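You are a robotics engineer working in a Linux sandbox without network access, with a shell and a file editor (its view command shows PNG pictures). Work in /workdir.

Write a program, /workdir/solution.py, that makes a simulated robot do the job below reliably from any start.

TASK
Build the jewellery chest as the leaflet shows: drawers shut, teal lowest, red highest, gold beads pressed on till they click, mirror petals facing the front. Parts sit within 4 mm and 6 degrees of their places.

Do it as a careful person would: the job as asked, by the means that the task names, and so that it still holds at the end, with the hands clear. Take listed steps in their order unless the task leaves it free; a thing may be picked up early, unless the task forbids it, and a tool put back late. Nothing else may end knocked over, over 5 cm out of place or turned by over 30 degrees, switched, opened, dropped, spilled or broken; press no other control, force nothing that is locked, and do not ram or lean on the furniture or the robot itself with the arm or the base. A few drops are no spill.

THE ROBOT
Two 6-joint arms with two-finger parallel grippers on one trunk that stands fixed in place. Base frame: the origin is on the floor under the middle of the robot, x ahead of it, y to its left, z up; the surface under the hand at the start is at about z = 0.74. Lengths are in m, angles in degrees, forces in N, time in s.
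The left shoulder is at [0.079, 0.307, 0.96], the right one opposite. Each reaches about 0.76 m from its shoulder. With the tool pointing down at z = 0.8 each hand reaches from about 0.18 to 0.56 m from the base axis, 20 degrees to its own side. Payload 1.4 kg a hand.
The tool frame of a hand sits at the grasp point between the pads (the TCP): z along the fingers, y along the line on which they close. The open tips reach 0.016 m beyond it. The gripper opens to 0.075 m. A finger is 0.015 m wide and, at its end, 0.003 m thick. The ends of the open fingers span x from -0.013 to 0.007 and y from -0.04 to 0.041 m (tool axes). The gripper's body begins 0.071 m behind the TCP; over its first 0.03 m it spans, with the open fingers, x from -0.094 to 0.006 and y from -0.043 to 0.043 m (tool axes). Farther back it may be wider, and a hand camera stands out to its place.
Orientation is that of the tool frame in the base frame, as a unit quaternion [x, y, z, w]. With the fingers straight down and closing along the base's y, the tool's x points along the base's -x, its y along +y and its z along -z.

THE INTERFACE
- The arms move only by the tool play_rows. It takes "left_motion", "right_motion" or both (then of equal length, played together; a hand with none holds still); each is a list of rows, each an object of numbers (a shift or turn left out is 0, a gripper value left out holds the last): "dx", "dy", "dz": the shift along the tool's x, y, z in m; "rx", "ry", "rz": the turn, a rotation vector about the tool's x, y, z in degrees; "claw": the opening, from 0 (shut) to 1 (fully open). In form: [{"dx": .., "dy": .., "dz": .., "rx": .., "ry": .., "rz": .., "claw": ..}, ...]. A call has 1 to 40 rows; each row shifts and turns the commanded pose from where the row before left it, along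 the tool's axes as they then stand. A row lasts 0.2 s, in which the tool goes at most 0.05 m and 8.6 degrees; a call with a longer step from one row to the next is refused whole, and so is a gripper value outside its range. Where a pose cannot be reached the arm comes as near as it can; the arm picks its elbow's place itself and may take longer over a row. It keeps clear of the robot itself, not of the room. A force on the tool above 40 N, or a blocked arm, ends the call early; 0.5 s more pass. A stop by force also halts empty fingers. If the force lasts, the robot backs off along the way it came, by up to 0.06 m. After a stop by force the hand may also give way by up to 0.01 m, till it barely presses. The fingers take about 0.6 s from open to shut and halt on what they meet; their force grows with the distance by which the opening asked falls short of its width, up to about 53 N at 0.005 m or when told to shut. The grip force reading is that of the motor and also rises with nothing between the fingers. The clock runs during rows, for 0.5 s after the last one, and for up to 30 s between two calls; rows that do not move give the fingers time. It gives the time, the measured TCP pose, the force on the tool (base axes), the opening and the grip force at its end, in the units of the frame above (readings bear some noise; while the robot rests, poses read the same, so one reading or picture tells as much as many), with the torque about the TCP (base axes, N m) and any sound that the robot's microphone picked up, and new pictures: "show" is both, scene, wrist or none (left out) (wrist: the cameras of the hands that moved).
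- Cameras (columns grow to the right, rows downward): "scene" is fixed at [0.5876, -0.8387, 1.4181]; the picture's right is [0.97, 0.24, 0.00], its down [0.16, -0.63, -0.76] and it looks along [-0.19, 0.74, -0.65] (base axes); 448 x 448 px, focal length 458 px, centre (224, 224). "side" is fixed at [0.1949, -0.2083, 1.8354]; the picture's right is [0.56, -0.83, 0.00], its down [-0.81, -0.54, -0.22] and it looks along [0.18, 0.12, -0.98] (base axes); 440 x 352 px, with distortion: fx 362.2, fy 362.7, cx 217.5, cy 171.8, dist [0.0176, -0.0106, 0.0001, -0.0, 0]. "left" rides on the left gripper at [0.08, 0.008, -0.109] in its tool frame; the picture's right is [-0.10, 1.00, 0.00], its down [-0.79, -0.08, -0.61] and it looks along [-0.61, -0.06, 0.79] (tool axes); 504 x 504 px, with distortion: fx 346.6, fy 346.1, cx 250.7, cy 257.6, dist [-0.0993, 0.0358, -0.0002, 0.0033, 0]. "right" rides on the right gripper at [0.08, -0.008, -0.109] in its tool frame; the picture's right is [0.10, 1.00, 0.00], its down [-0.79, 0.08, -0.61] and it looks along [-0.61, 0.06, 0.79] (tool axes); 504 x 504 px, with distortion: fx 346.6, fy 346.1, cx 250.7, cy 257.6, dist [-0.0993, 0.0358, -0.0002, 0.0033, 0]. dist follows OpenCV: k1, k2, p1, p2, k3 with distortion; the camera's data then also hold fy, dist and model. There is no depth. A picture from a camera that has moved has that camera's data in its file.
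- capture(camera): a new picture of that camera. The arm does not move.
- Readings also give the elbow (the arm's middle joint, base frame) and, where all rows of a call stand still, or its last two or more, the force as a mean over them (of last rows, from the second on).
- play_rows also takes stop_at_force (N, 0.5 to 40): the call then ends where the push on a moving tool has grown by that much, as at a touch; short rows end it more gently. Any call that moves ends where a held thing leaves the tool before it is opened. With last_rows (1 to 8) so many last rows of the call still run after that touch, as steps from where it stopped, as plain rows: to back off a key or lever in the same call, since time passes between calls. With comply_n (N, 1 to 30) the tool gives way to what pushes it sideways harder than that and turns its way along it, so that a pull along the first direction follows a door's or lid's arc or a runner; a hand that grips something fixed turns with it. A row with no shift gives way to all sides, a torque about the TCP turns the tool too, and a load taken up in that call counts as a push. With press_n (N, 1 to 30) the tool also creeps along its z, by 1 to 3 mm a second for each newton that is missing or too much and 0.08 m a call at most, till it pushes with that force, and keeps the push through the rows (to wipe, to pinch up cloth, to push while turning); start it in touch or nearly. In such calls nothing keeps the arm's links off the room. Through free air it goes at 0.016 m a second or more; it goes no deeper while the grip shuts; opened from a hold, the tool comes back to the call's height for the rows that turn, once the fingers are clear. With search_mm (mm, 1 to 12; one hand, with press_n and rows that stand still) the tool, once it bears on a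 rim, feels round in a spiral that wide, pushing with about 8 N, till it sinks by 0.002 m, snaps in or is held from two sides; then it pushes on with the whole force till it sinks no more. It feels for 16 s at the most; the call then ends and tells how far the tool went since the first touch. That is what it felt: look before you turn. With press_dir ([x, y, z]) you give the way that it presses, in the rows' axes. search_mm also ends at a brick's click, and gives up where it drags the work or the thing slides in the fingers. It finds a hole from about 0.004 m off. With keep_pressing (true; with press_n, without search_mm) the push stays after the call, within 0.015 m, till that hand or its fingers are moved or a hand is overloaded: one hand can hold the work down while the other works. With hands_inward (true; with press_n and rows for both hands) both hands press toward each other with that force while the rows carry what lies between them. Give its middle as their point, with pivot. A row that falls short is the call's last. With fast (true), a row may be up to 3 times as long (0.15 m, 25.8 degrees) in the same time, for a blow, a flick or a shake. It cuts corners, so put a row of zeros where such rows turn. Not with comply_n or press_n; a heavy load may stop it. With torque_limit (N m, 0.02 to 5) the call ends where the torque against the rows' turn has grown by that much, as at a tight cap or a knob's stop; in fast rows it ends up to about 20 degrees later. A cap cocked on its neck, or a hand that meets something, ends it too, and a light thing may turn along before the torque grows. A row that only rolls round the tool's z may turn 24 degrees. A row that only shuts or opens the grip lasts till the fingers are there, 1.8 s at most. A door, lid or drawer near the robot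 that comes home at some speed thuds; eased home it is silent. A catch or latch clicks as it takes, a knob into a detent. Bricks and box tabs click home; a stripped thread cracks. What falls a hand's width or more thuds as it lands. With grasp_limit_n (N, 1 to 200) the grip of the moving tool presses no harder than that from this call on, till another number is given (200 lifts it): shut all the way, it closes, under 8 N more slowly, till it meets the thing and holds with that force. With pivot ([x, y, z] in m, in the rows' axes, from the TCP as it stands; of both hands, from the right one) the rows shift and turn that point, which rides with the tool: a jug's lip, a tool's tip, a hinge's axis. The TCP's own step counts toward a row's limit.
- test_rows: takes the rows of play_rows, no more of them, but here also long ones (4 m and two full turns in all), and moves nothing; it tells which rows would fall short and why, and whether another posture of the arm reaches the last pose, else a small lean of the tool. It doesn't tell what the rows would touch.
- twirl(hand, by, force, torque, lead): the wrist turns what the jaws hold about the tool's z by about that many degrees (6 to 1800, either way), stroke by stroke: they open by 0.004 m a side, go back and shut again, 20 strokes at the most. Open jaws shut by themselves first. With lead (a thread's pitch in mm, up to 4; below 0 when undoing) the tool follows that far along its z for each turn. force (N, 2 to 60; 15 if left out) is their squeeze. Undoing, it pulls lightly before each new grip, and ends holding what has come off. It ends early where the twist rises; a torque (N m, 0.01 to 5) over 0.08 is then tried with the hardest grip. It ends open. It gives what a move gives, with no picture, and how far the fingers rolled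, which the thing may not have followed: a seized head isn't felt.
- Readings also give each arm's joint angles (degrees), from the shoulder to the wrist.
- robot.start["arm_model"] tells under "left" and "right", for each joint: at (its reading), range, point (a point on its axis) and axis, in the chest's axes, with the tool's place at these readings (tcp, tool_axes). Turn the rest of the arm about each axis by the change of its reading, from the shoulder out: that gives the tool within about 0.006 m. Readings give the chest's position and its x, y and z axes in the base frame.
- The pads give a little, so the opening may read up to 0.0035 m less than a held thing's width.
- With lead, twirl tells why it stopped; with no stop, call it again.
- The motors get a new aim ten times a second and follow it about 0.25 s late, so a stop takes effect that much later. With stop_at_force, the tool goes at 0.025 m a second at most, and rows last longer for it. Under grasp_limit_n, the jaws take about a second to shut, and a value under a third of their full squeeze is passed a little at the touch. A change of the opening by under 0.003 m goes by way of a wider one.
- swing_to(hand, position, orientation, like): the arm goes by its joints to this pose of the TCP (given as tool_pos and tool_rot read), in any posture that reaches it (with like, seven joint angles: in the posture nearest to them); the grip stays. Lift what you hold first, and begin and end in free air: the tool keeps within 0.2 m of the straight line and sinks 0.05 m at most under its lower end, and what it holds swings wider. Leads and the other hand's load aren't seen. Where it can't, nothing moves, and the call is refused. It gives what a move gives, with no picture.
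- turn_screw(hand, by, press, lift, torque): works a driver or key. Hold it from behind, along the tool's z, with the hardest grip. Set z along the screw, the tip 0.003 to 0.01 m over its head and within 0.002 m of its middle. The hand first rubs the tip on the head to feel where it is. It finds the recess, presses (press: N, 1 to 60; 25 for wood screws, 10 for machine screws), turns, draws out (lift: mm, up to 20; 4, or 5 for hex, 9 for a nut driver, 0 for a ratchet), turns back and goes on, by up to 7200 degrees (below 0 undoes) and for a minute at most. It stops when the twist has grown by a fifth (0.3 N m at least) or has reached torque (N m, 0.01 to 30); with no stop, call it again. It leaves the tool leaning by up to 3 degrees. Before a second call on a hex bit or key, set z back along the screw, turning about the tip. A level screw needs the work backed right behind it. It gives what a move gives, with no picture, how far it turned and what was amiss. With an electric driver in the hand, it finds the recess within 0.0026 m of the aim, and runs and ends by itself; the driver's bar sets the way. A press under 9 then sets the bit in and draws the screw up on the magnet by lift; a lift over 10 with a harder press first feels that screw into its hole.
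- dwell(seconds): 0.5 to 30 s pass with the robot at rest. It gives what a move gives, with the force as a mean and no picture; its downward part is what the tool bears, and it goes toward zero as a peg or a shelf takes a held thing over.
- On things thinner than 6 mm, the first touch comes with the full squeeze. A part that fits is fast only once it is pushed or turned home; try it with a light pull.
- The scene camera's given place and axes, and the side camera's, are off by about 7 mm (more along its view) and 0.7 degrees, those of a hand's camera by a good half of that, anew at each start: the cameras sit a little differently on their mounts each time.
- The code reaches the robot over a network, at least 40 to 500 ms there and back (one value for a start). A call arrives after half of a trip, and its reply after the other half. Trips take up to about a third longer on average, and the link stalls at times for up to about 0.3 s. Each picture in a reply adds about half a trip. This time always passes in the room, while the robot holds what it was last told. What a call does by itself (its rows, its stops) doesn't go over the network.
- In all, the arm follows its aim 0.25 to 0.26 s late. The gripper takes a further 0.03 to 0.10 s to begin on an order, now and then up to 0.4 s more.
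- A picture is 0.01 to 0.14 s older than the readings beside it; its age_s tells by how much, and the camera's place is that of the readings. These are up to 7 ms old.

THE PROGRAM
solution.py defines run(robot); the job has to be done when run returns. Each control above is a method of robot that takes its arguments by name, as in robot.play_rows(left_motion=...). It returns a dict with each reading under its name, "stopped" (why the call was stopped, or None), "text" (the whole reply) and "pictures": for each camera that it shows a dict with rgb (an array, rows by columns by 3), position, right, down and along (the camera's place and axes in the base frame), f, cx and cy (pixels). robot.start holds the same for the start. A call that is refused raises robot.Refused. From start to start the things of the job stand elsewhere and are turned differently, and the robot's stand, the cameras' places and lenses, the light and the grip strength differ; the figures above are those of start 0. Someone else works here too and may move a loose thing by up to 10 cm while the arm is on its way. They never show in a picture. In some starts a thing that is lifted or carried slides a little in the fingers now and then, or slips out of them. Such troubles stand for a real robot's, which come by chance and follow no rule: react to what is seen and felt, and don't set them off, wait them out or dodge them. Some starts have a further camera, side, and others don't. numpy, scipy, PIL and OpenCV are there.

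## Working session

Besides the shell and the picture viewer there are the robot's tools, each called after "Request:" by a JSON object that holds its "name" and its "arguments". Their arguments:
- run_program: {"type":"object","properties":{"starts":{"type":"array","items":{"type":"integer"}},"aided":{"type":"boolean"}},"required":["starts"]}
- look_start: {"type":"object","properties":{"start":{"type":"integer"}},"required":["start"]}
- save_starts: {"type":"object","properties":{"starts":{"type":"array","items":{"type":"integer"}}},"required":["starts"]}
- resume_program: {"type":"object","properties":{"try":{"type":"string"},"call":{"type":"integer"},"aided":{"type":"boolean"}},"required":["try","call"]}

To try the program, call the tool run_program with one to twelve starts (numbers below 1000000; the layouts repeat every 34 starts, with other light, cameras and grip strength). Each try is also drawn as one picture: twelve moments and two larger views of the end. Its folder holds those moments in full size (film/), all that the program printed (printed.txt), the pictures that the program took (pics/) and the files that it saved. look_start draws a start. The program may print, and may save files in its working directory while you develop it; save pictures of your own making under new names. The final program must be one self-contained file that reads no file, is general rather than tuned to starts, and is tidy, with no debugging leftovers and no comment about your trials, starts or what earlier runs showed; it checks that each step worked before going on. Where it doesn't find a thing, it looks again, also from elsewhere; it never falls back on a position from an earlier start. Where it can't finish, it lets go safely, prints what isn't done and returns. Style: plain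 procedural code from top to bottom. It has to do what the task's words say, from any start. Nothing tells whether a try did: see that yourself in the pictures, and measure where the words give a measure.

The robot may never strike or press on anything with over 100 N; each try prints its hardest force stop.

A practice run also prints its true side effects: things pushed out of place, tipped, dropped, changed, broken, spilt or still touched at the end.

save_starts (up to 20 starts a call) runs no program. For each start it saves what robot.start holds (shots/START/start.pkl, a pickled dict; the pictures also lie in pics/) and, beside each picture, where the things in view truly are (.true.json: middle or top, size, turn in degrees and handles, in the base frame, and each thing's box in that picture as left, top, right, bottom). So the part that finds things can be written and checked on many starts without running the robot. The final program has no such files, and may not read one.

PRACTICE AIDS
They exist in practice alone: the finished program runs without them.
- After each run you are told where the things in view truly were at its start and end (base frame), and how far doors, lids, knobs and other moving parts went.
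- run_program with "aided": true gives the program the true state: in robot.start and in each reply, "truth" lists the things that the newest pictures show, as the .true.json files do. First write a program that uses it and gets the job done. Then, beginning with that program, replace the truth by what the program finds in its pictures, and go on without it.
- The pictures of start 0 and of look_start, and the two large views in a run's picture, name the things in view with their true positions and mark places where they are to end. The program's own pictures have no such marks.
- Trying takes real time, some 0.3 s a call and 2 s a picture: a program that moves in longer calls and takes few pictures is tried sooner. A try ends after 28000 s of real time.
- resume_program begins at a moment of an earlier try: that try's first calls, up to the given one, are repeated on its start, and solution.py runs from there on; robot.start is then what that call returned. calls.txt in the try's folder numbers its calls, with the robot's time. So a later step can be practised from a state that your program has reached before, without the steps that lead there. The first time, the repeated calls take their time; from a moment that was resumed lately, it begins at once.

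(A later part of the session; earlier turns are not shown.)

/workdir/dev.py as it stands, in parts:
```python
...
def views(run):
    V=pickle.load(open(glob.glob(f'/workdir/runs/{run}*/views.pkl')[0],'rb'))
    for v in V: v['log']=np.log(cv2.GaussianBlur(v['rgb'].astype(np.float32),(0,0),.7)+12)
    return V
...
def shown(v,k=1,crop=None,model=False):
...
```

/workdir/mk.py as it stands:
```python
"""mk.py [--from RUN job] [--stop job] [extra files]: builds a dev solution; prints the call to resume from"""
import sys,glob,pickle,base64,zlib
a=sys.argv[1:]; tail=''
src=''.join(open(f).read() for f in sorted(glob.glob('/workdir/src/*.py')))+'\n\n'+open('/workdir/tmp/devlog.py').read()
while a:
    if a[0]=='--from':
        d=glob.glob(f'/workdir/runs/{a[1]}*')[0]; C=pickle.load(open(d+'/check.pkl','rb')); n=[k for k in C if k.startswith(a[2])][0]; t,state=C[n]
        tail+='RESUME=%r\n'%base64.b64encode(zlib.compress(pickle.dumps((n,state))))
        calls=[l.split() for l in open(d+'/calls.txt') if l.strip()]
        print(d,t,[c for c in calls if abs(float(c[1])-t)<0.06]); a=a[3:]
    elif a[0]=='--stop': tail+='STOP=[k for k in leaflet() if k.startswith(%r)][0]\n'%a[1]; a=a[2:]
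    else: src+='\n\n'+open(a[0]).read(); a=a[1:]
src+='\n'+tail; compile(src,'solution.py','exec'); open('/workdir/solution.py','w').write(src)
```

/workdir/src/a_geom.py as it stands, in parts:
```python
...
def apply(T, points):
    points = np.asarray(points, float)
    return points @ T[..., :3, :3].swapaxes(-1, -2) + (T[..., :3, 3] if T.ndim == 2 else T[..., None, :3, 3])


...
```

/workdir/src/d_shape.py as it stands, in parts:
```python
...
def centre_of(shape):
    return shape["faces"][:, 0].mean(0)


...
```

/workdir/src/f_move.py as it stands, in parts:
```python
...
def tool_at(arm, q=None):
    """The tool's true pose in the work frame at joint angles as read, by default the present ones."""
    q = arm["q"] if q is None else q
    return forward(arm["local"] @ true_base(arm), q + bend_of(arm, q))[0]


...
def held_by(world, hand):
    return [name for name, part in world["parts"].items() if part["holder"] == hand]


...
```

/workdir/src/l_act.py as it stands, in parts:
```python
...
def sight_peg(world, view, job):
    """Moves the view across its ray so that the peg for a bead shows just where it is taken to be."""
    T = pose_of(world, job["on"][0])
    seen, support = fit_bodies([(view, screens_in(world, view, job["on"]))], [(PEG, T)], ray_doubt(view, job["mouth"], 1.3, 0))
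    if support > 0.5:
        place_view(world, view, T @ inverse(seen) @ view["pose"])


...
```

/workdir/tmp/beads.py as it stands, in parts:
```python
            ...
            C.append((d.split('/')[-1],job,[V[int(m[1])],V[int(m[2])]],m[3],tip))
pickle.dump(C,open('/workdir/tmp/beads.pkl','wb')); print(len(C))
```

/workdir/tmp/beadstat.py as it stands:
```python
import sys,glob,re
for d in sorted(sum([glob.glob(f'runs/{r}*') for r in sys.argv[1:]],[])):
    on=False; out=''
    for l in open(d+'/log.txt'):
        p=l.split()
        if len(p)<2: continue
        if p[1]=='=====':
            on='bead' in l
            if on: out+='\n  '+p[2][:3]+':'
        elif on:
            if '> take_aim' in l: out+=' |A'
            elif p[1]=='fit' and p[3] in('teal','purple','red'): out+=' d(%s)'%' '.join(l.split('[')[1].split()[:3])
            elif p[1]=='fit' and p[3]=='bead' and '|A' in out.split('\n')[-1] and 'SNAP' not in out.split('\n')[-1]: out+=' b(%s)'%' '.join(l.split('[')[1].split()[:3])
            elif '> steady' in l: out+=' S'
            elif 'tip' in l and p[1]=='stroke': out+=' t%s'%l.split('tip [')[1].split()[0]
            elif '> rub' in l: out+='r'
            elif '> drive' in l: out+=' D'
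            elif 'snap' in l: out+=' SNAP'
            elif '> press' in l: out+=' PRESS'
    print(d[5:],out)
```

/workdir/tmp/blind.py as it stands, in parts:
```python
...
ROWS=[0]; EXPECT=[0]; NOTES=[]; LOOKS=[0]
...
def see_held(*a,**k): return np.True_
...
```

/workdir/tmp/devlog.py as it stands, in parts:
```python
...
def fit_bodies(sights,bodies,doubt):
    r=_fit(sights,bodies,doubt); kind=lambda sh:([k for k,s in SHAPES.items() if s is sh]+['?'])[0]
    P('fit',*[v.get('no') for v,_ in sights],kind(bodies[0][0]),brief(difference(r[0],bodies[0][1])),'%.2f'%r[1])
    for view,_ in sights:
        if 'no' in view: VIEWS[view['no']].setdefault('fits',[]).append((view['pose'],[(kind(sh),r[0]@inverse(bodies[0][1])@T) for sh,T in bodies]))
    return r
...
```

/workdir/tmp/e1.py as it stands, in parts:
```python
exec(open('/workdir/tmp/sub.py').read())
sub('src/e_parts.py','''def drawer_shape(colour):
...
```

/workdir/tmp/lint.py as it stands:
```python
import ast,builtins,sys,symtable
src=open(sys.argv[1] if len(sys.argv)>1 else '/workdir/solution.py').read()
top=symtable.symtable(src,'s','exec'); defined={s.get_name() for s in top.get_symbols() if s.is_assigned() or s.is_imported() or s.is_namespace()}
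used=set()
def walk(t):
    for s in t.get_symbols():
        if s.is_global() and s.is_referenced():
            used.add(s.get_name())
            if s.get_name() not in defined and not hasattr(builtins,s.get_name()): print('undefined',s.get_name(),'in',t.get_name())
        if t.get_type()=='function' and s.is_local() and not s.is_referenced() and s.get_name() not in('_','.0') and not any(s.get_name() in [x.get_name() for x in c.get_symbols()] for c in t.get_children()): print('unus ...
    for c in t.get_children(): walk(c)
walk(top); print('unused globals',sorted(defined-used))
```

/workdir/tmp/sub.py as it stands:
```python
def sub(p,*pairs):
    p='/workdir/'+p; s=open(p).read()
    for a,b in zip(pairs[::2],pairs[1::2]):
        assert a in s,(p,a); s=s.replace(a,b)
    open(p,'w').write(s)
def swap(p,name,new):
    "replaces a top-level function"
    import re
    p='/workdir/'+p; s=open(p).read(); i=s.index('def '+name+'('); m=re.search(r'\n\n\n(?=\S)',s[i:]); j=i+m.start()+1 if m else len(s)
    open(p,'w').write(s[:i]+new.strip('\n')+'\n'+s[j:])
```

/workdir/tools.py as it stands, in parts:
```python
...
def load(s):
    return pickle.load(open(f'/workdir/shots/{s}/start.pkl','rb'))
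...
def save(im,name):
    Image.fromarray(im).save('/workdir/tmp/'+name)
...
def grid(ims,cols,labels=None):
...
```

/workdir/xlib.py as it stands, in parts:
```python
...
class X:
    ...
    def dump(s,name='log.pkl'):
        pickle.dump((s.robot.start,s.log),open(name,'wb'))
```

```bash
cd /workdir; for r in 036_start106 037_start148; do echo "## $r"; cat runs/$r/printed.txt | head; grep -v 'stroke\|look#' runs/$r/log.txt | grep -A14 "left the" | cut -c1-150; done | head -70; grep -c thud runs/03*/log.txt | grep -v ':0'; ls shots/0; python - <<'E'
import json,glob
print(open(glob.glob('/workdir/shots/0/**/*scene*.true.json',recursive=True)[0]).read()[:1500])
E
```

```text
## 036_start106
Not done: second bead
Not done: first short petal
The chest is built.
 1069 !! stopped in row 17 (right hand): the held thing left the tool; the commanded pose is now the measured one ['heard: thud', 'stopped in row 17 (
 1069 travel FAILED right
1069 < put False 
1069 > find first short petal
 1073 fit 71 short [3.4 5.3 1 -0.5 1 -2.8] 0.13
 1073 fit 71 short [5.8 5.6 1.4 -0.3 1.9 -4.3] 0.13
 1084 fit 72 short [6.3 -1.2 1.4 -1.1 0.6 2.8] 0.19
 1084 fit 72 short [6.6 -6.4 1.7 -0.7 1.7 3.8] 0.17
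 1099 fit 73 short [-1.1 -2.3 -0.4 0 0.3 0] 0.25
 1099 fit 73 short [0.2 1.9 0.1 -0.8 0.9 2.1] 0.20
 1110 fit 74 short [2.1 -2.7 0.5 0.3 0.2 -1.5] 0.26
 1110 fit 74 short [3.1 0.1 0.6 0 -0.5 -0.7] 0.31
 1116 fit 75 short [7.8 -0.5 0 0.1 -0.3 1.9] 0.27
 1116 fit 75 short [8.1 -0.9 -0.1 0.1 -0.1 1] 0.27
 1122 fit 76 short [0.2 -5.9 -0.2 0.2 0 4.6] 0.24
## 037_start148
Not done: second bead
Not done: tall petal
The chest is built.
 839 !! stopped in row 16 (right hand): the held thing left the tool; the commanded pose is now the measured one ['heard: thud', 'stopped in row 16 (r
 839 travel FAILED right
839 < put False 
839 > find second bead
 848 fit 59 bead [0.7 -0.5 0.2 0 0 0] 0.60
 848 fit 59 bead [0.7 0.6 0.1 0 0 0] 0.58
 848 fit 59 bead [-2.8 -2.2 -0.2 0 0 0] 0.63
 848 fit 59 bead [-3.3 0.5 -0.2 0 0 0] 0.58
848 plan second bead 1.3s [('right', -1, 0, 12, 0.0, 0.0, -1.0, 18)]
848 > pick second bead
 858 fit 60 bead [-1.6 -2.8 0.3 0 0 0] 0.53
858 < pick False 
858 > find second bead
 865 fit 61 bead [0 -0.3 0.1 0 0 0] 0.57
 865 fit 61 bead [0.7 -0.6 0.4 0 0 0] 0.62
--
 1260 !! stopped in row 26 (right hand): the held thing left the tool; the commanded pose is now the measured one ['heard: thud', 'stopped in row 26 (
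 1260 travel FAILED right
1260 < hand_over False 
1260 > find tall petal
 1264 fit 84 tall [-0.1 -0.5 0 0.6 -1.6 0.4] 0.98
 1264 fit 84 tall [-0.4 0.8 -0.1 -1.5 0.2 1.1] 0.55
 1264 fit 84 tall [8.4 -4.2 0.9 5.4 -0.4 -14.2] 0.46
 1264 fit 84 tall [1.3 -10 -0.8 1.6 -1.3 -3.9] 0.40
 1264 fit 84 tall [5.3 -1.1 0.1 0.2 0 -1.2] 0.12
 1264 fit 84 tall [5.7 2.2 0.8 -0.3 0.1 1] 0.20
 1264 fit 84 bead [0.9 -0.5 0.2 0 0 0] 0.83
1264 plan tall petal 1.3s None
1264 plan tall petal 1.2s None
1264 plan tall petal 1.3s None
runs/031_start38/log.txt:1
runs/034_start72/log.txt:1
runs/036_start106/log.txt:2
runs/037_start148/log.txt:2
runs/038_start0/log.txt:1
runs/038_start1/log.txt:3
runs/038_start2/log.txt:1
pics
start.pkl
{"time_s": 0.0, "things": [{"name": "chest side panel", "centre": [0.53, -0.018, 0.816], "size": [0.076, 0.012, 0.13], "yaw": 0.0, "tilt": 0, "foot_top_z": [0.751, 0.881], "box": [274, 169, 314, 216]}, {"name": "chest side panel", "centre": [0.53, 0.04, 0.816], "size": [0.076, 0.012, 0.13], "yaw": 0.0, "tilt": 0, "foot_top_z": [0.751, 0.881], "box": [281, 155, 317, 201]}, {"name": "chest back panel", "centre": [0.53, 0.101, 0.816], "size": [0.081, 0.005, 0.13], "yaw": 0.0, "tilt": 0, "foot_top_z": [0.751, 0.881], "box": [284, 142, 320, 187]}, {"name": "marble chest top", "centre": [0.409, 0.253, 0.759], "size": [0.11, 0.094, 0.022], "yaw": -28.0, "tilt": 0, "foot_top_z": [0.748, 0.77], "box": [234, 136, 284, 166]}, {"name": "teal chest drawer", "centre": [0.403, -0.315, 0.765], "size": [0.09, 0.033, 0.081], "yaw": -90.0, "tilt": 90, "foot_top_z": [0.748, 0.781], "box": [172, 275, 225, 329]}, {"name": "purple chest drawer", "centre": [0.533, -0.315, 0.765], "size": [0.09, 0.033, 0.081], "yaw": -90.0, "tilt": 90, "foot_top_z": [0.748, 0.781], "box": [245, 288, 295, 344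]}, {"name": "red chest drawer", "centre": [0.533, -0.445, 0.765], "size": [0.09, 0.033, 0.081], "yaw": -90.0, "tilt": 90, "foot_top_z": [0.748, 0.781], "box": [226, 346, 284, 415]}, {"name": "tall crest petal", "centre": [0.391, -0.016, 0.791], "size": [0.043, 0.007, 0.08], "yaw": 0.0, "tilt": 1, "foot_top_z": [0.75, 0.831], "box": [221, 180, 240, 206]}, {"name": "short crest petal", "centre": [0.39, 0.042, 0.779
```

View /workdir/runs/037_start148/film.png

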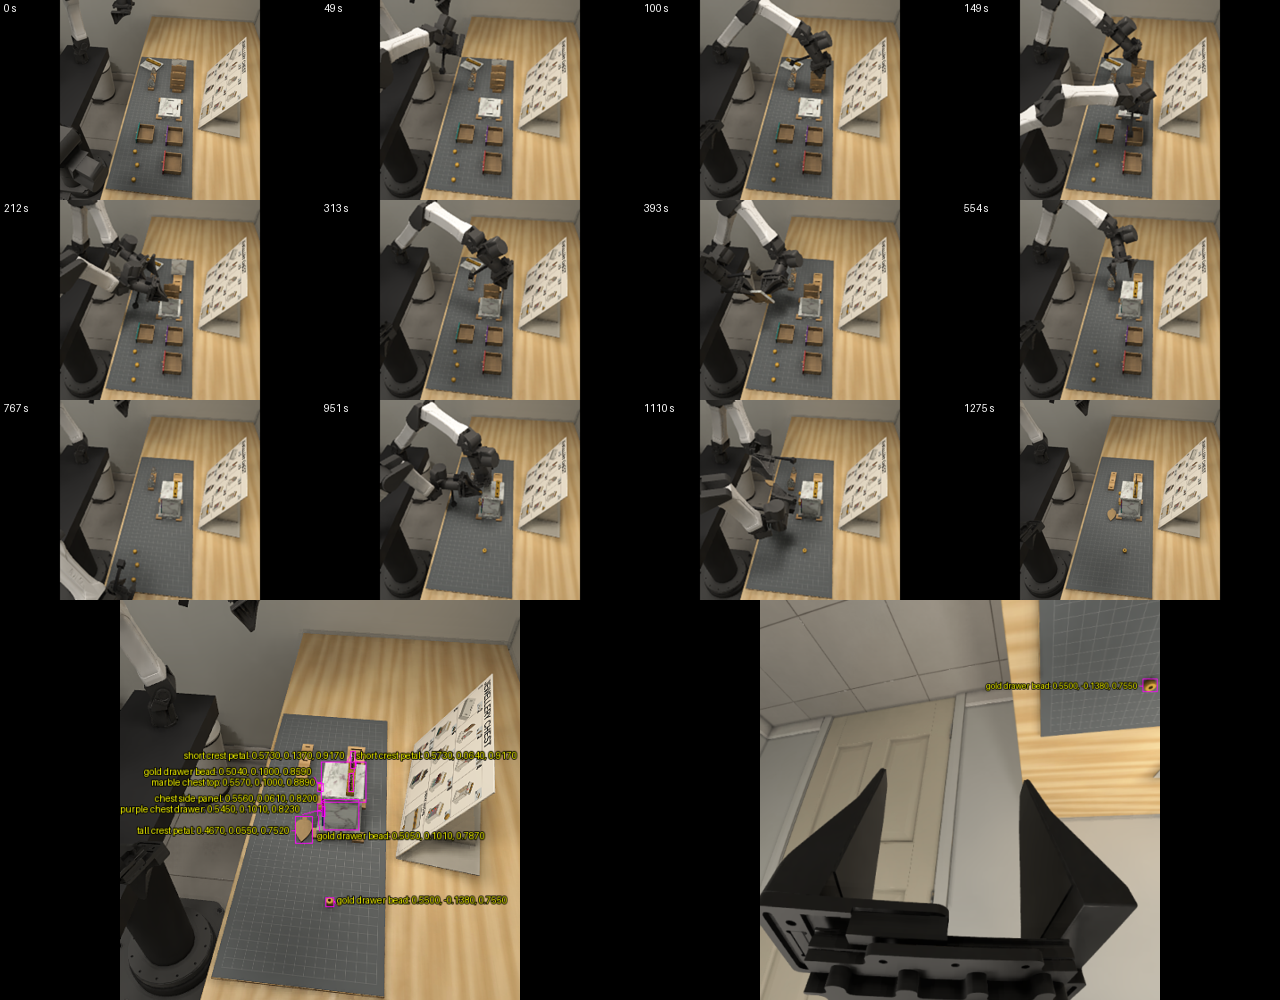

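```bash
cd /workdir; cat tmp/blind.py
```

```text
"blind kinematic run: python blind.py start... [-v] [-f job]"
exec(open('/workdir/dev.py').read())
import time
FRICTION[:]=0
args=sys.argv[1:]; VERB='-v' in args
FROM=args[args.index('-f')+1] if '-f' in args else None
ROWS=[0]; EXPECT=[0]; NOTES=[]; LOOKS=[0]
def play(world,hand,aims,claw=None,**o):
    a=world['arms'][hand]; a['aim']=np.array(aims[-1]); a['q']=a['aim']-a['bias']; ROWS[0]+=len(aims)+3
    if claw is not None: a['gap']=max(claw,EXPECT[0]) if claw==0 else claw
    return True
def resync(w,h): pass
def look(world,hand): LOOKS[0]+=1; return {'placed':True,'camera':hand,'hand':[],'pose':true_camera(world['arms'][hand],world['arms'][hand]['q'])[0]}
def refit(world,view,name,doubt,T=None,**k): return (world['parts'][name]['pose'] if T is None else T),0.9,1.0
def see_held(*a,**k): return np.True_
def anchor(*a): return np.bool_(np.random.rand()<0.7)
def shove(world,hand,way,distance,most):
    a=world['arms'][hand]; held=held_by(world,hand)
    d=min(distance,(JOB['goal']-pose_of(world,held[0]))[:3,3]@way) if held else distance-3
    world['snapped']|=bool(held) and JOB['snaps']
    play(world,hand,[joints_to(a,shifted(tool_at(a),d*way))+a['bias']]); return d
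_grip=grip
def grip(world,name,step,opening):
    EXPECT[0]=step['width']-.5
    try: return _grip(world,name,step,opening)
    finally: EXPECT[0]=0
CPU={}
def wrap(n,bad=lambda r:r is None or r is False):
    f=globals()[n]
    def g(*a,**k):
        t=time.process_time(); r=f(*a,**k); CPU[n]=CPU.get(n,0)+time.process_time()-t
        if n!='set_down' and bad(r) and a[0].get('real') and (n!='plan' or 'fall' not in sys.argv[0]): NOTES.append(n+' FAILED')
        if n=='drag' and r: NOTES.append('DRAG')
        if n=='plan' and r and a[0].get('real'): NOTES.append(' '.join('%s%s'%(s['hand'][0],s['grasp'][:3,3].round().astype(int).tolist()) for s in r).replace(', ',' ')+' %.0fs'%(time.process_time()-t))
        return r
    globals()[n]=g
for n in ('travel','viewpoint','look_aslant','plan','press','pick','hand_over','put','seat','arrive','steady','drag','set_down'): wrap(n)
def blind_world(s,seed=0):
    class R: start=load(s)
    w=new_world(R); org=origin(s); rng=np.random.default_rng(s+seed); w['reply']={'text':''}; w['real']=True
    for a in w['arms'].values(): a['board']=pose(org); a['stray']=False; a['error'][OFFSET]=rng.normal(size=6)*ERROR_SPREAD[OFFSET]
    beads=[n for n in STREWN if 'bead' in n]; tb=[]
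    for t in truth(s):
        c=np.array(t['centre'])*1000-org
        if 'chest top' in t['name']: w['parts']['top']['pose']=part_pose(c*(1,1,0),t['yaw']+90)
        if 'bead' in t['name']: tb.append(c)
    for n,c in zip(beads,sorted(tb,key=lambda c:-c[1])): w['parts'][n]['pose']=part_pose((c[0],c[1],7.5))
    for p in w['parts'].values(): p['known']=p['sure']=True
    return w,org
TRIES=1; cache={}
if __name__=='__main__':
  for s in [int(a) for a in args if a.isdigit()]:
    w,org=blind_world(s); w.update(cache); CPU.clear(); ROWS[0]=LOOKS[0]=0; out=[]; on=FROM is None
    for h in HANDS: park(w,h)
    for name,JOB in leaflet().items():
        on=on or name.startswith(FROM); NOTES.clear()
        ok=mount(w,name,JOB) if on else True
        if VERB and on or not ok or any('FAILED' in n for n in NOTES): out.append('   %-18s %s %s'%(name,'ok' if ok else 'NOT DONE',' | '.join(NOTES)))
        w['parts'][name].update(pose=JOB['goal'],holder=None)
        if not ok:
            for h in HANDS: a=w['arms'][h]; a['q']=a['aim']=np.array([20 if h=='left' else -20,-15,0,75,0,0.])
    print(s,org.round(),between_arms(w).round(),'robot %.0fs looks %d cpu'%(ROWS[0]*.2,LOOKS[0]),{k:int(CPU[k]) for k in ('travel','viewpoint','plan','steady')}); print('\n'.join(out),flush=True)
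    cache={k:v for k,v in w.items() if 'grasps' in k}
```

```bash
cd /workdir; python - <<'E'
exec(open('/workdir/tmp/sub.py').read())
sub('tmp/blind.py',"def see_held(*a","def sight_peg(*a): pass\ndef see_held(*a",
"    a=world['arms'][hand]; a['aim']=np.array(aims[-1])","""    a=world['arms'][hand]
    for n in held_by(world,hand) if len(aims)>7 and world.get('real') else []: PATH.append((n,apply(tool_at(a,np.array(aims)-a['bias'])@world['parts'][n]['pose'],[centre_of(world['parts'][n]['shape'])])[:,0]))
    a['aim']=np.array(aims[-1])""","ROWS=[0];","PATH=[]; ROWS=[0];",
"    cache={k:v","    pickle.dump(PATH,open(f'/workdir/tmp/path{s}.pkl','wb')); PATH.clear()\n    cache={k:v")
E
(OMP_NUM_THREADS=1 python tmp/blind.py 0 12 > tmp/o1.txt 2>&1 &) ; OMP_NUM_THREADS=1 python tmp/blind.py 1 4 > tmp/o2.txt 2>&1; sleep 20; cat tmp/o1.txt tmp/o2.txt
cat > tmp/paths.py <<'E'
exec(open('/workdir/dev.py').read())
ims=[]
for s in sys.argv[1:]:
    im=np.full((520,900,3),255,np.uint8); f=lambda p:(int(450-p[1]),int(130-p[0]))
    cv2.rectangle(im,f((107,405)),f((-203,-405)),(0,0,0)); cv2.line(im,f((-230,450)),f((-230,-450)),(0,0,0)); cv2.rectangle(im,f((52,58)),f((-52,-58)),(0,0,0))
    for n,P in pickle.load(open(f'tmp/path{s}.pkl','rb')):
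        col=(255,0,0) if 'panel' in n else (0,160,0) if 'top' in n else (0,0,255) if 'drawer' in n else (200,150,0) if 'bead' in n else (200,0,200)
        for p in P: cv2.circle(im,f(p),1+int(p[2]/80),col,1)
    ims.append(im)
save(grid(ims,2),'b1.png')
E
python tmp/paths.py 0 1 4 12
```

```text
0 [ 503. -150.  748.] [-443.  150.  212.] robot 802s looks 80 cpu {'travel': 25, 'viewpoint': 11, 'plan': 14, 'steady': 2}

12 [553. 100. 748.] [-493. -100.  212.] robot 871s looks 84 cpu {'travel': 21, 'viewpoint': 13, 'plan': 9, 'steady': 2}

1 [ 453. -100.  748.] [-393.  100.  212.] robot 957s looks 88 cpu {'travel': 28, 'viewpoint': 14, 'plan': 15, 'steady': 2}
   second side panel  ok r[-24 0 95] l[24 0 95] 0s | look_aslant FAILED
   teal drawer        ok r[18 -38 34] l[-21 6 20] r[13 -38 35] 1s | look_aslant FAILED
4 [ 553. -150.  748.] [-493.  150.  212.] robot 836s looks 83 cpu {'travel': 24, 'viewpoint': 11, 'plan': 10, 'steady': 2}
   top                ok l[18 3 30] r[-19 44 6] l[-37 0 6] 0s | look_aslant FAILED
```

View /workdir/tmp/b1.png

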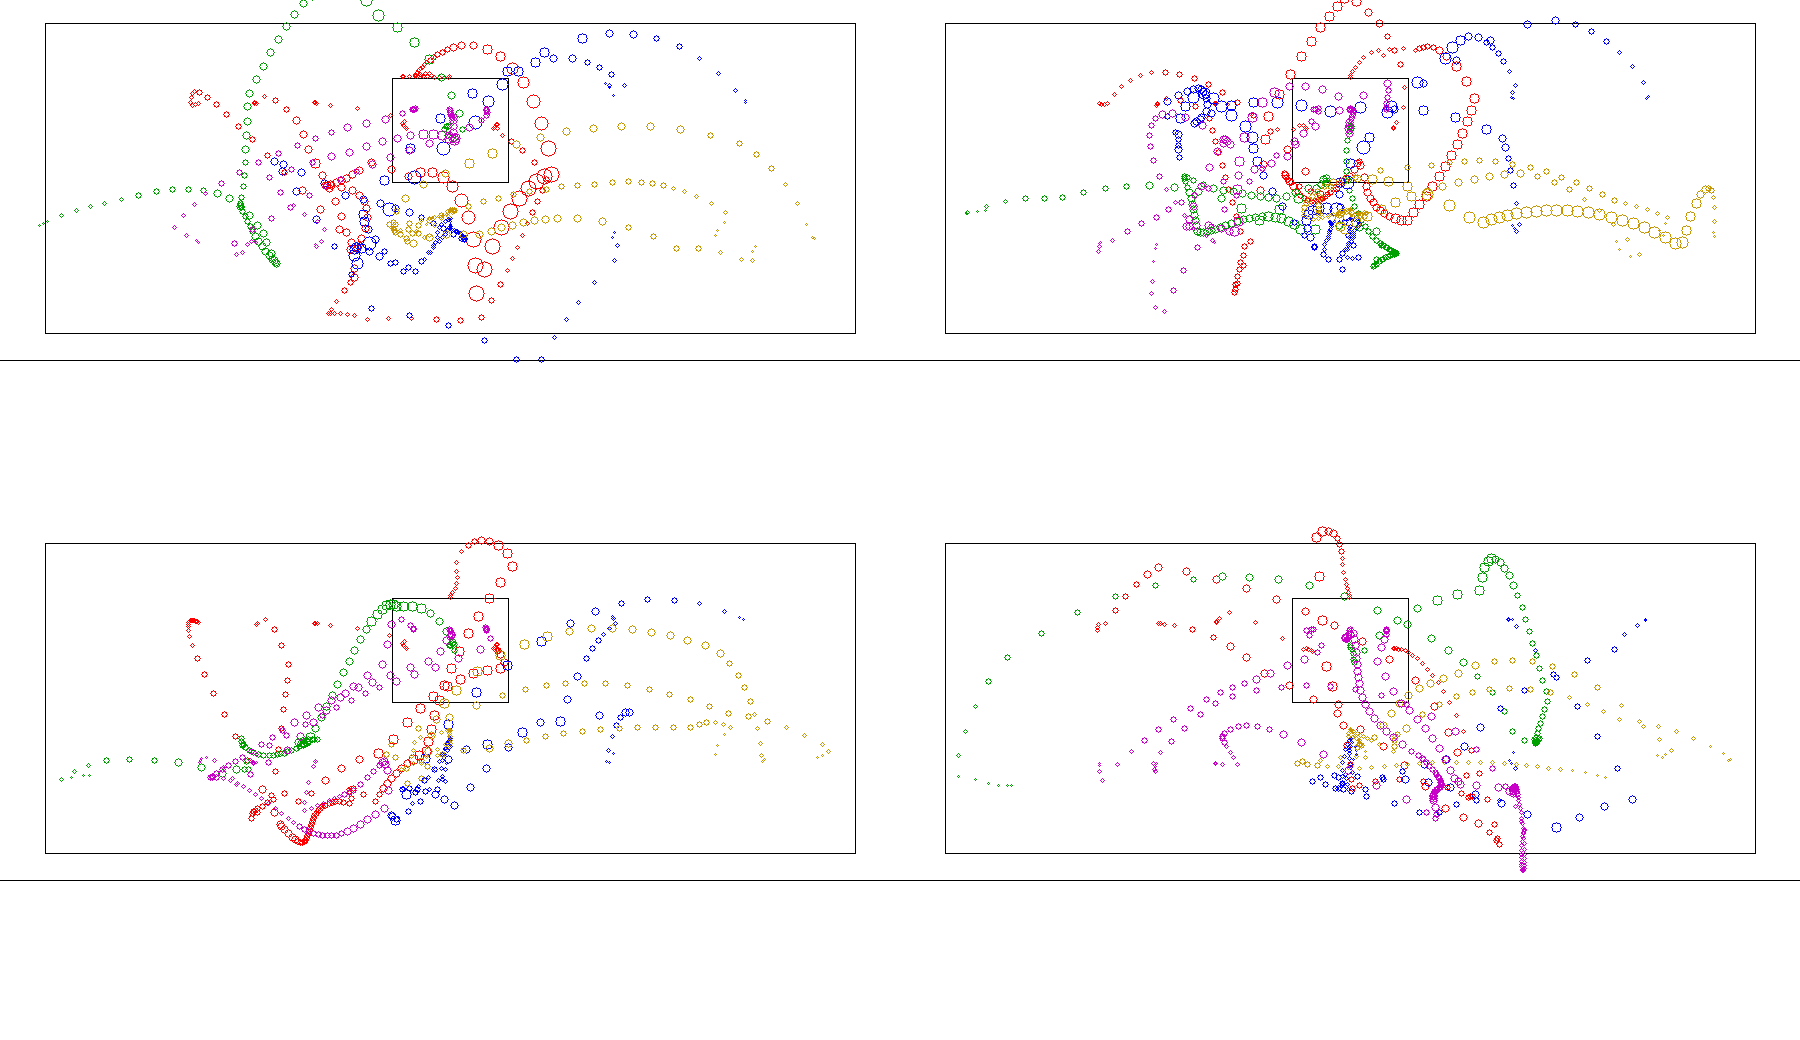

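```bash
cd /workdir; sed -i 's/^TRIES=4$//' tmp/devlog.py; sed -i "s/kind=lambda sh:(\[k for k,s in SHAPES.items() if s is sh\]+\['?'\])\[0\]/kind=lambda sh:([k for k,s in SHAPES.items() if s is sh]+['peg' if sh is PEG else '?'])[0]/" tmp/devlog.py; echo "SHAPES['peg']=PEG" >> dev.py; python mk.py; python tmp/lint.py | grep undefined; cp -r src tmp/src_040
```

```text
undefined RESUME in run
```

Request:
{"name": "run_program", "arguments": {"starts": [204,210,214,228]}}

```text
start 204: the program ran to its end; ended at 1613 s after 646 calls; force stops 0; side effects: none; picture: runs/040_start204/film.png
truly, at the start (base frame, m): chest side panel middle [0.53, -0.019, 0.816], turned 0.0 degrees; chest side panel middle [0.53, 0.039, 0.816], turned 0.0 degrees; chest back panel middle [0.53, 0.101, 0.816], turned 0.0 degrees; marble chest top middle [0.409, 0.253, 0.759], turned -28.0 degrees; teal chest drawer middle [0.403, -0.315, 0.765], turned -90.0 degrees; purple chest drawer middle [0.533, -0.315, 0.765], turned -90.0 degrees; red chest drawer middle [0.533, -0.445, 0.765], turned -90.0 degrees; tall crest petal middle [0.391, -0.016, 0.791], turned 0.0 degrees; short crest petal middle [0.39, 0.042, 0.779], turned 0.0 degrees; short crest petal middle [0.39, 0.1, 0.779], turned 0.0 degrees; gold drawer bead middle [0.395, -0.415, 0.755], turned -90.0 degrees; gold drawer bead middle [0.389, -0.456, 0.755], turned -73.0 degrees; gold drawer bead middle [0.395, -0.515, 0.755], turned -90.0 degrees; grey project board middle [0.455, -0.15, 0.753], turned -90.0 degrees; marble chest plinth middle [0.503, -0.15, 0.759], turned -90.0 degrees
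truly, at the end (base frame, m): chest side panel middle [0.506, -0.109, 0.82], turned 0.0 degrees; chest side panel middle [0.506, -0.19, 0.82], turned -180.0 degrees; chest back panel middle [0.541, -0.15, 0.82], turned 90.0 degrees; marble chest top middle [0.508, -0.15, 0.889], turned -90.0 degrees; teal chest drawer middle [0.495, -0.149, 0.787], turned -90.0 degrees; purple chest drawer middle [0.495, -0.149, 0.823], turned -90.0 degrees; red chest drawer middle [0.495, -0.149, 0.859], turned -90.0 degrees; tall crest petal middle [0.524, -0.15, 0.929], turned -90.0 degrees; short crest petal middle [0.523, -0.186, 0.917], turned -90.0 degrees; short crest petal middle [0.523, -0.113, 0.917], turned -91.0 degrees; gold drawer bead middle [0.455, -0.15, 0.787], turned 90.0 degrees; gold drawer bead middle [0.455, -0.15, 0.859], turned 90.0 degrees; gold drawer bead middle [0.455, -0.15, 0.823], turned 90.0 degrees
The chest is built.

start 210: the program ran to its end; ended at 1294 s after 580 calls; force stops 0; side effects: none; picture: runs/040_start210/film.png
truly, at the start (base frame, m): chest side panel middle [0.48, -0.019, 0.816], turned 0.0 degrees; chest side panel middle [0.48, 0.039, 0.816], turned 0.0 degrees; chest back panel middle [0.48, 0.101, 0.816], turned 0.0 degrees; marble chest top middle [0.381, 0.193, 0.759], turned 45.0 degrees; teal chest drawer middle [0.353, -0.315, 0.765], turned -90.0 degrees; purple chest drawer middle [0.483, -0.315, 0.765], turned -90.0 degrees; red chest drawer middle [0.483, -0.445, 0.765], turned -90.0 degrees; tall crest petal middle [0.341, -0.016, 0.791], turned 0.0 degrees; short crest petal middle [0.34, 0.042, 0.779], turned 0.0 degrees; short crest petal middle [0.34, 0.1, 0.779], turned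 0.0 degrees; gold drawer bead middle [0.345, -0.415, 0.755], turned -90.0 degrees; gold drawer bead middle [0.345, -0.465, 0.755], turned -90.0 degrees; gold drawer bead middle [0.35, -0.534, 0.755], turned 66.0 degrees; grey project board middle [0.405, -0.15, 0.753], turned -90.0 degrees; marble chest plinth middle [0.453, -0.15, 0.759], turned -90.0 degrees
truly, at the end (base frame, m): chest side panel middle [0.456, -0.11, 0.82], turned 0.0 degrees; chest side panel middle [0.456, -0.19, 0.82], turned -180.0 degrees; chest back panel middle [0.491, -0.15, 0.82], turned 90.0 degrees; marble chest top middle [0.457, -0.15, 0.889], turned -90.0 degrees; teal chest drawer middle [0.445, -0.151, 0.787], turned -90.0 degrees; purple chest drawer middle [0.445, -0.151, 0.823], turned -90.0 degrees; red chest drawer middle [0.445, -0.151, 0.859], turned -90.0 degrees; tall crest petal middle [0.473, -0.151, 0.929], turned -90.0 degrees; short crest petal middle [0.473, -0.187, 0.917], turned -89.0 degrees; short crest petal middle [0.473, -0.114, 0.917], turned -90.0 degrees; gold drawer bead middle [0.405, -0.151, 0.787], turned 90.0 degrees; gold drawer bead middle [0.405, -0.151, 0.823], turned -90.0 degrees; gold drawer bead middle [0.405, -0.151, 0.859], turned -90.0 degrees
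The chest is built.

start 214: the program ran to its end; ended at 1427 s after 673 calls; force stops 0; side effects: none; picture: runs/040_start214/film.png
truly, at the start (base frame, m): chest side panel middle [0.58, 0.132, 0.816], turned 0.0 degrees; chest side panel middle [0.58, 0.19, 0.816], turned 0.0 degrees; chest back panel middle [0.58, 0.251, 0.816], turned 0.0 degrees; marble chest top middle [0.545, 0.364, 0.759], turned -104.0 degrees; teal chest drawer middle [0.453, -0.165, 0.765], turned -90.0 degrees; purple chest drawer middle [0.583, -0.165, 0.765], turned -90.0 degrees; red chest drawer middle [0.583, -0.295, 0.765], turned -90.0 degrees; tall crest petal middle [0.441, 0.134, 0.791], turned 0.0 degrees; short crest petal middle [0.44, 0.192, 0.779], turned 0.0 degrees; short crest petal middle [0.44, 0.25, 0.779], turned 0.0 degrees; gold drawer bead middle [0.445, -0.265, 0.755], turned -90.0 degrees; gold drawer bead middle [0.455, -0.309, 0.755], turned -70.0 degrees; gold drawer bead middle [0.445, -0.365, 0.755], turned -90.0 degrees; grey project board middle [0.505, 0.0, 0.753], turned -90.0 degrees; marble chest plinth middle [0.553, 0.0, 0.759], turned -90.0 degrees
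truly, at the end (base frame, m): chest side panel middle [0.557, 0.041, 0.82], turned 0.0 degrees; chest side panel middle [0.557, -0.04, 0.82], turned 180.0 degrees; chest back panel middle [0.592, 0.0, 0.82], turned -90.0 degrees; marble chest top middle [0.558, 0.0, 0.889], turned -90.0 degrees; teal chest drawer middle [0.545, 0.001, 0.787], turned -90.0 degrees; purple chest drawer middle [0.546, 0.001, 0.823], turned -90.0 degrees; red chest drawer middle [0.546, 0.001, 0.859], turned -90.0 degrees; tall crest petal middle [0.573, -0.001, 0.929], turned -90.0 degrees; short crest petal middle [0.573, -0.036, 0.917], turned -90.0 degrees; short crest petal middle [0.573, 0.037, 0.917], turned -90.0 degrees; gold drawer bead middle [0.506, 0.001, 0.823], turned 90.0 degrees; gold drawer bead middle [0.506, 0.001, 0.859], turned -90.0 degrees; gold drawer bead middle [0.505, 0.001, 0.787], turned 90.0 degrees
The chest is built.

start 228: the program ran to its end; ended at 2020 s after 888 calls; force stops 0; side effects: none; picture: runs/040_start228/film.png
truly, at the start (base frame, m): chest side panel middle [0.53, 0.182, 0.816], turned 0.0 degrees; chest side panel middle [0.53, 0.24, 0.816], turned 0.0 degrees; chest back panel middle [0.53, 0.301, 0.816], turned 0.0 degrees; marble chest top middle [0.563, 0.401, 0.759], turned 167.0 degrees; teal chest drawer middle [0.403, -0.115, 0.765], turned -90.0 degrees; purple chest drawer middle [0.533, -0.115, 0.765], turned -90.0 degrees; red chest drawer middle [0.533, -0.245, 0.765], turned -90.0 degrees; tall crest petal middle [0.391, 0.184, 0.791], turned 0.0 degrees; short crest petal middle [0.39, 0.242, 0.779], turned 0.0 degrees; short crest petal middle [0.39, 0.3, 0.779], turned 0.0 degrees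; gold drawer bead middle [0.395, -0.215, 0.755], turned -90.0 degrees; gold drawer bead middle [0.397, -0.248, 0.755], turned 91.0 degrees; gold drawer bead middle [0.414, -0.315, 0.755], turned 150.0 degrees; grey project board middle [0.455, 0.05, 0.753], turned -90.0 degrees; marble chest plinth middle [0.503, 0.05, 0.759], turned -90.0 degrees
truly, at the end (base frame, m): chest side panel middle [0.508, 0.09, 0.82], turned 0.0 degrees; chest side panel middle [0.508, 0.009, 0.82], turned -180.0 degrees; chest back panel middle [0.543, 0.049, 0.82], turned -90.0 degrees; marble chest top middle [0.509, 0.05, 0.889], turned -90.0 degrees; teal chest drawer middle [0.496, 0.049, 0.787], turned -90.0 degrees; purple chest drawer middle [0.497, 0.05, 0.823], turned -90.0 degrees; red chest drawer middle [0.497, 0.049, 0.859], turned -90.0 degrees; tall crest petal middle [0.526, 0.049, 0.929], turned -90.0 degrees; short crest petal middle [0.525, 0.013, 0.917], turned -90.0 degrees; short crest petal middle [0.525, 0.086, 0.917], turned -89.0 degrees; gold drawer bead middle [0.457, 0.05, 0.823], turned -90.0 degrees; gold drawer bead middle [0.457, 0.049, 0.859], turned 90.0 degrees; gold drawer bead middle [0.456, 0.049, 0.787], turned -90.0 degrees
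The chest is built.
```

```bash
cd /workdir; ./sm 040; sed -i "s/elif p\[1\]=='fit' and p\[3\]=='bead'/elif p[1]=='fit' and p[3]=='peg': out+=' p(%s %s)'%(' '.join(l.split('[')[1].split()[1:3]),p[-1])\n            elif p[1]=='fit' and p[3]=='bead'/" tmp/beadstat.py; python tmp/beadstat.py 040 | cut -c1-330; grep '!!' runs/040*/log.txt | grep -v snap | cut -c1-200
```

```text
## 040_start204
 first_sid:56 second_si:103(hand) back_pane:163(hand2 rub) top:178(hand2 take2 pk5 rub4 !peck) teal_draw:168(hand pres) purple_dr:131(pres) red_drawe:116(pres) first_bea:72 second_be:111(stea) third_bea:106(stea) first_sho:71 second_sh:116(take2 pk5 rub4 !peck) tall_peta:139(hand2)
## 040_start210
 first_sid:43 second_si:95(hand pk2 rub2) back_pane:80(rub) top:197(hand3 pres) teal_draw:159(!pick find hand pres) purple_dr:91(pres) red_drawe:95(pres) first_bea:61(rub) second_be:136(take2 stea2 pk2 rub) third_bea:97(stea) first_sho:58 second_sh:56 tall_peta:51
## 040_start214
 first_sid:52(pk2 rub) second_si:88(hand) back_pane:140(hand2 rub) top:92(hand) teal_draw:158(!put3 take3 pres) purple_dr:82(pres) red_drawe:90(pres) first_bea:103(take3 pk8 rub7 !peck) second_be:92(stea pk2 rub !travel) third_bea:143(take2 stea2 pk2 rub4 !drive) first_sho:132(hand2 SHORT) second_sh:121(hand2) tall_peta:67
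## 040_start228
 first_sid:47 second_si:88(hand rub) back_pane:145(hand2 rub) top:90(hand pk2 rub) teal_draw:95(pres) purple_dr:109(pres) red_drawe:106(pres) first_bea:246(take4 pk5 rub9 !drive2 !put set_ find) second_be:287(SHORT2 !put2 set_2 find2 stea) third_bea:417(take6 stea4 pk4 rub10 !drive3 !take_aim !put set_ find) first_sho:126(hand2) second_sh:60 tall_peta:135(hand2)
040_start204 
  fir: |A d(0.5 -0.4 -0.2) p(0 0 0.00) d(2.2 -1.2 0.5) b(0 -0.4 -0.6) b(-3.6 0 -0.5) t6.4 D SNAP
  sec: |A d(0.9 -0.2 0.4) p(0 0 0.00) d(1.8 -0.1 0.9) b(-0.6 1 1.3) b(-2.8 -0.7 -0.5) S p(0.7 0 0.76) SNAP t8.3 D
  thi: |A d(1.7 0.4 -1.4) p(0 0 0.00) d(1.3 0.2 -0.1) b(-0.4 0.6 0.8) b(-1.3 -0.1 -0.5) S p(0 0 0.00) t8.2 D SNAP
040_start210 
  fir: |A d(0.7 -0.6 0) p(0 0 0.00) d(0.7 -0.2 0.5) b(0 0.4 0.3) b(0 0 0) t5.6r SNAP D
  sec: |A d(2 -0.6 0.1) p(0 0 0.00) d(1.4 -0.9 0.9) b(0.1 -0.6 0) b(-2.1 -0.1 -0.6) S p(0 0 0.00) t2r |A d(-0.3 -1.5 0.2) p(0 0 0.00) d(-1.2 -1 0.8) b(-0.1 0.3 0) b(1.2 0 0.4) S p(0 0 0.00) t9.1 D SNAP
  thi: |A d(1.5 -1.3 -1.2) p(0 0 0.00) d(1 0.1 0.5) b(-0.2 0.4 0.7) b(-2.3 -0.4 -1.7) S p(0 0 0.00) SNAP t8.5 D
040_start214 
  fir: |A d(2.3 0.1 0.1) p(0 0 0.00) d(2.2 -1 0.4) b(0 -0.4 -0.2) b(-2.3 -0.2 -0.1) t0.7r t0.7r t0.7r t0.7r |A d(1.6 0.4 0.9) p(0 0 0.00) d(1.8 -0.4 0.9) b(-0.1 0.4 0.1) b(-0.3 -0.1 0.3) t1r |A d(-1.7 -1.5 0.9) p(0 0 0.00) d(-4 -0.2 0.1) b(0 0 -0.7) b(2.9 0.1 0.5) t4.2r t4.4r t8.2 D SNAP
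  sec: |A d(-1.1 -0.8 0.5) p(0.4 0.1 0.90) d(1.8 -0.1 0.5) b(0.1 -0.2 -0.1) b(-3.7 -2.2 -1.2) S p(-0.3 0 0.90) t2.3r SNAP t8.7 D
  thi: |A d(0.4 -2.2 0.3) p(0 -0.5 0.94) d(1.2 0 0.2) b(-0.1 0 0.1) b(0 0 0) S p(0.9 0 0.90) t6 Drrr |A d(-8 -2.5 2.2) p(5.1 -0.6 0.95) d(-0.1 0.3 -0.6) b(-0.1 0.1 0) b(-0.1 0 0) S p(-3.3 0 0.60) t8.8 Dr SNAP
040_start228 
  fir: |A d(2.5 -0.8 1.3) p(0 0 0.00) d(1.2 -0.6 0.7) b(0 -0.1 0.4) b(0 0 0) t4.9r Drrr |A d(-1 -1.5 0) p(0 0 0.00) d(-2.1 0 0) b(0 0.1 -0.1) b(-1 -0.2 0.1) t5.6r |A d(1.4 -0.6 1.2) p(0 0 0.00) d(1.7 0.1 0) b(0 0.5 -0.4) b(-1.6 -0.2 0.1) t7.7 Drrr b(-1.6 1.2 -0.5) b(1 0.1 0) b(2.9 0.5 -2.6) b(-1 0.5 0) b(1.2 0.3 -3) b(0 0.7 0) b
  sec: |A d(-1.6 -1.6 0.6) p(0.3 0 0.76) d(0.5 -0.3 0.1) b(-0.2 0.1 0.4) b(-3.2 -0.8 -0.5) S p(-0.4 -0.3 0.88) t8.1 D SNAP
  thi: |A d(0.3 -2.5 -0.4) p(0 0.1 0.94) d(0.8 0 0.8) b(0.1 -0.6 -0.1) b(-2.4 -0.2 -0.9) S p(-2.2 0.1 0.94) t4.4r Drrr |A d(4.9 0.9 -0.3) d(30.1 1 -0.6) d(29.5 1.1 -0.5) d(29.6 0.6 1) |A d(10.6 1.3 -0.4) d(0 0 0) d(15.9 0.5 0) d(16.5 0.4 0) b(0 0 0) b(-1.2 0.7 -0.3) b(1.1 0.6 0) b(1.6 0.8 -1.1) b(-0.3 0 0) b(0.5 0.3 -2) b(-0.6 -
runs/040_start214/log.txt:  1179 !! None ['right hand out of reach, approached as far as the arm can: row 5 (row 5: joint 6 at its end (1 is at the shoulder); short by 0.009 m and 1.0 degrees)'] [-44.
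runs/040_start228/log.txt: 1028 !! None ["right hand out of reach, approached as far as the arm can: row 1 (row 1: the arm would meet the robot's body; short by 0.011 m and 1.0 degrees)"] [19.8 -15 0.
runs/040_start228/log.txt: 1113 !! None ["right hand out of reach, approached as far as the arm can: row 2 (row 2: the arm would meet the robot's body; short by 0.004 m and 0.0 degrees)"] [19.9 -15.1 
```

```bash
cd /workdir; cat > tmp/t73.py <<'E'
exec(open('/workdir/dev.py').read())
B=[]
for r in sys.argv[1:]:
    V=views(r)
    for k,v in enumerate(V):
        if any(p['holder'] and p['kind']=='bead' for p in v['state']['parts'].values()):
            v['name']=r[-3:]+'#%d'%k; v.pop('log'); B.append(v)
pickle.dump(B,open('tmp/beads.pkl','wb'))
print([v['name']+v['camera'][0] for v in B])
E
python tmp/t73.py 040_start204 040_start210 040_start214 040_start228
cat > tmp/t74.py <<'E'
exec(open('/workdir/dev.py').read())
B=pickle.load(open('tmp/beads.pkl','rb')); ims=[]
for v in B:
    v['log']=np.log(cv2.GaussianBlur(v['rgb'].astype(np.float32),(0,0),.7)+12)
    own=[p for p in v['state']['parts'].values() if p['holder']][0]['holder']==v['camera']
    if own and v['name'][:3] in sys.argv[1:]:
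        im=shown(v,2,(160,110,360,270)).copy(); cv2.putText(im,v['name'],(5,20),0,.6,(255,255,0),2); ims.append(im)
save(grid(ims[:20],5),'b1.png')
E
python tmp/t74.py 214 228
```

```text
['204#59r', '204#60l', '204#63r', '204#64l', '204#65r', '204#68r', '204#69l', '204#70r', '210#63r', '210#64l', '210#67r', '210#68l', '210#69r', '210#70r', '210#71l', '210#72r', '210#75r', '210#76l', '210#77r', '214#59r', '214#60l', '214#61r', '214#62l', '214#63r', '214#64l', '214#67r', '214#68l', '214#69r', '214#72r', '214#73l', '214#74r', '214#75r', '214#76l', '214#77r', '228#55r', '228#56l', '228#57r', '228#58l', '228#59r', '228#60l', '228#65r', '228#66l', '228#77r', '228#78l', '228#79r', '228#82r', '228#83l', '228#84r', '228#85r', '228#86l', '228#87l', '228#88l', '228#89r', '228#90l', '228#91l', '228#92l', '228#97r', '228#98l', '228#99r', '228#100r', '228#101l', '228#102r', '228#103r', '228#104l', '228#105r']
```

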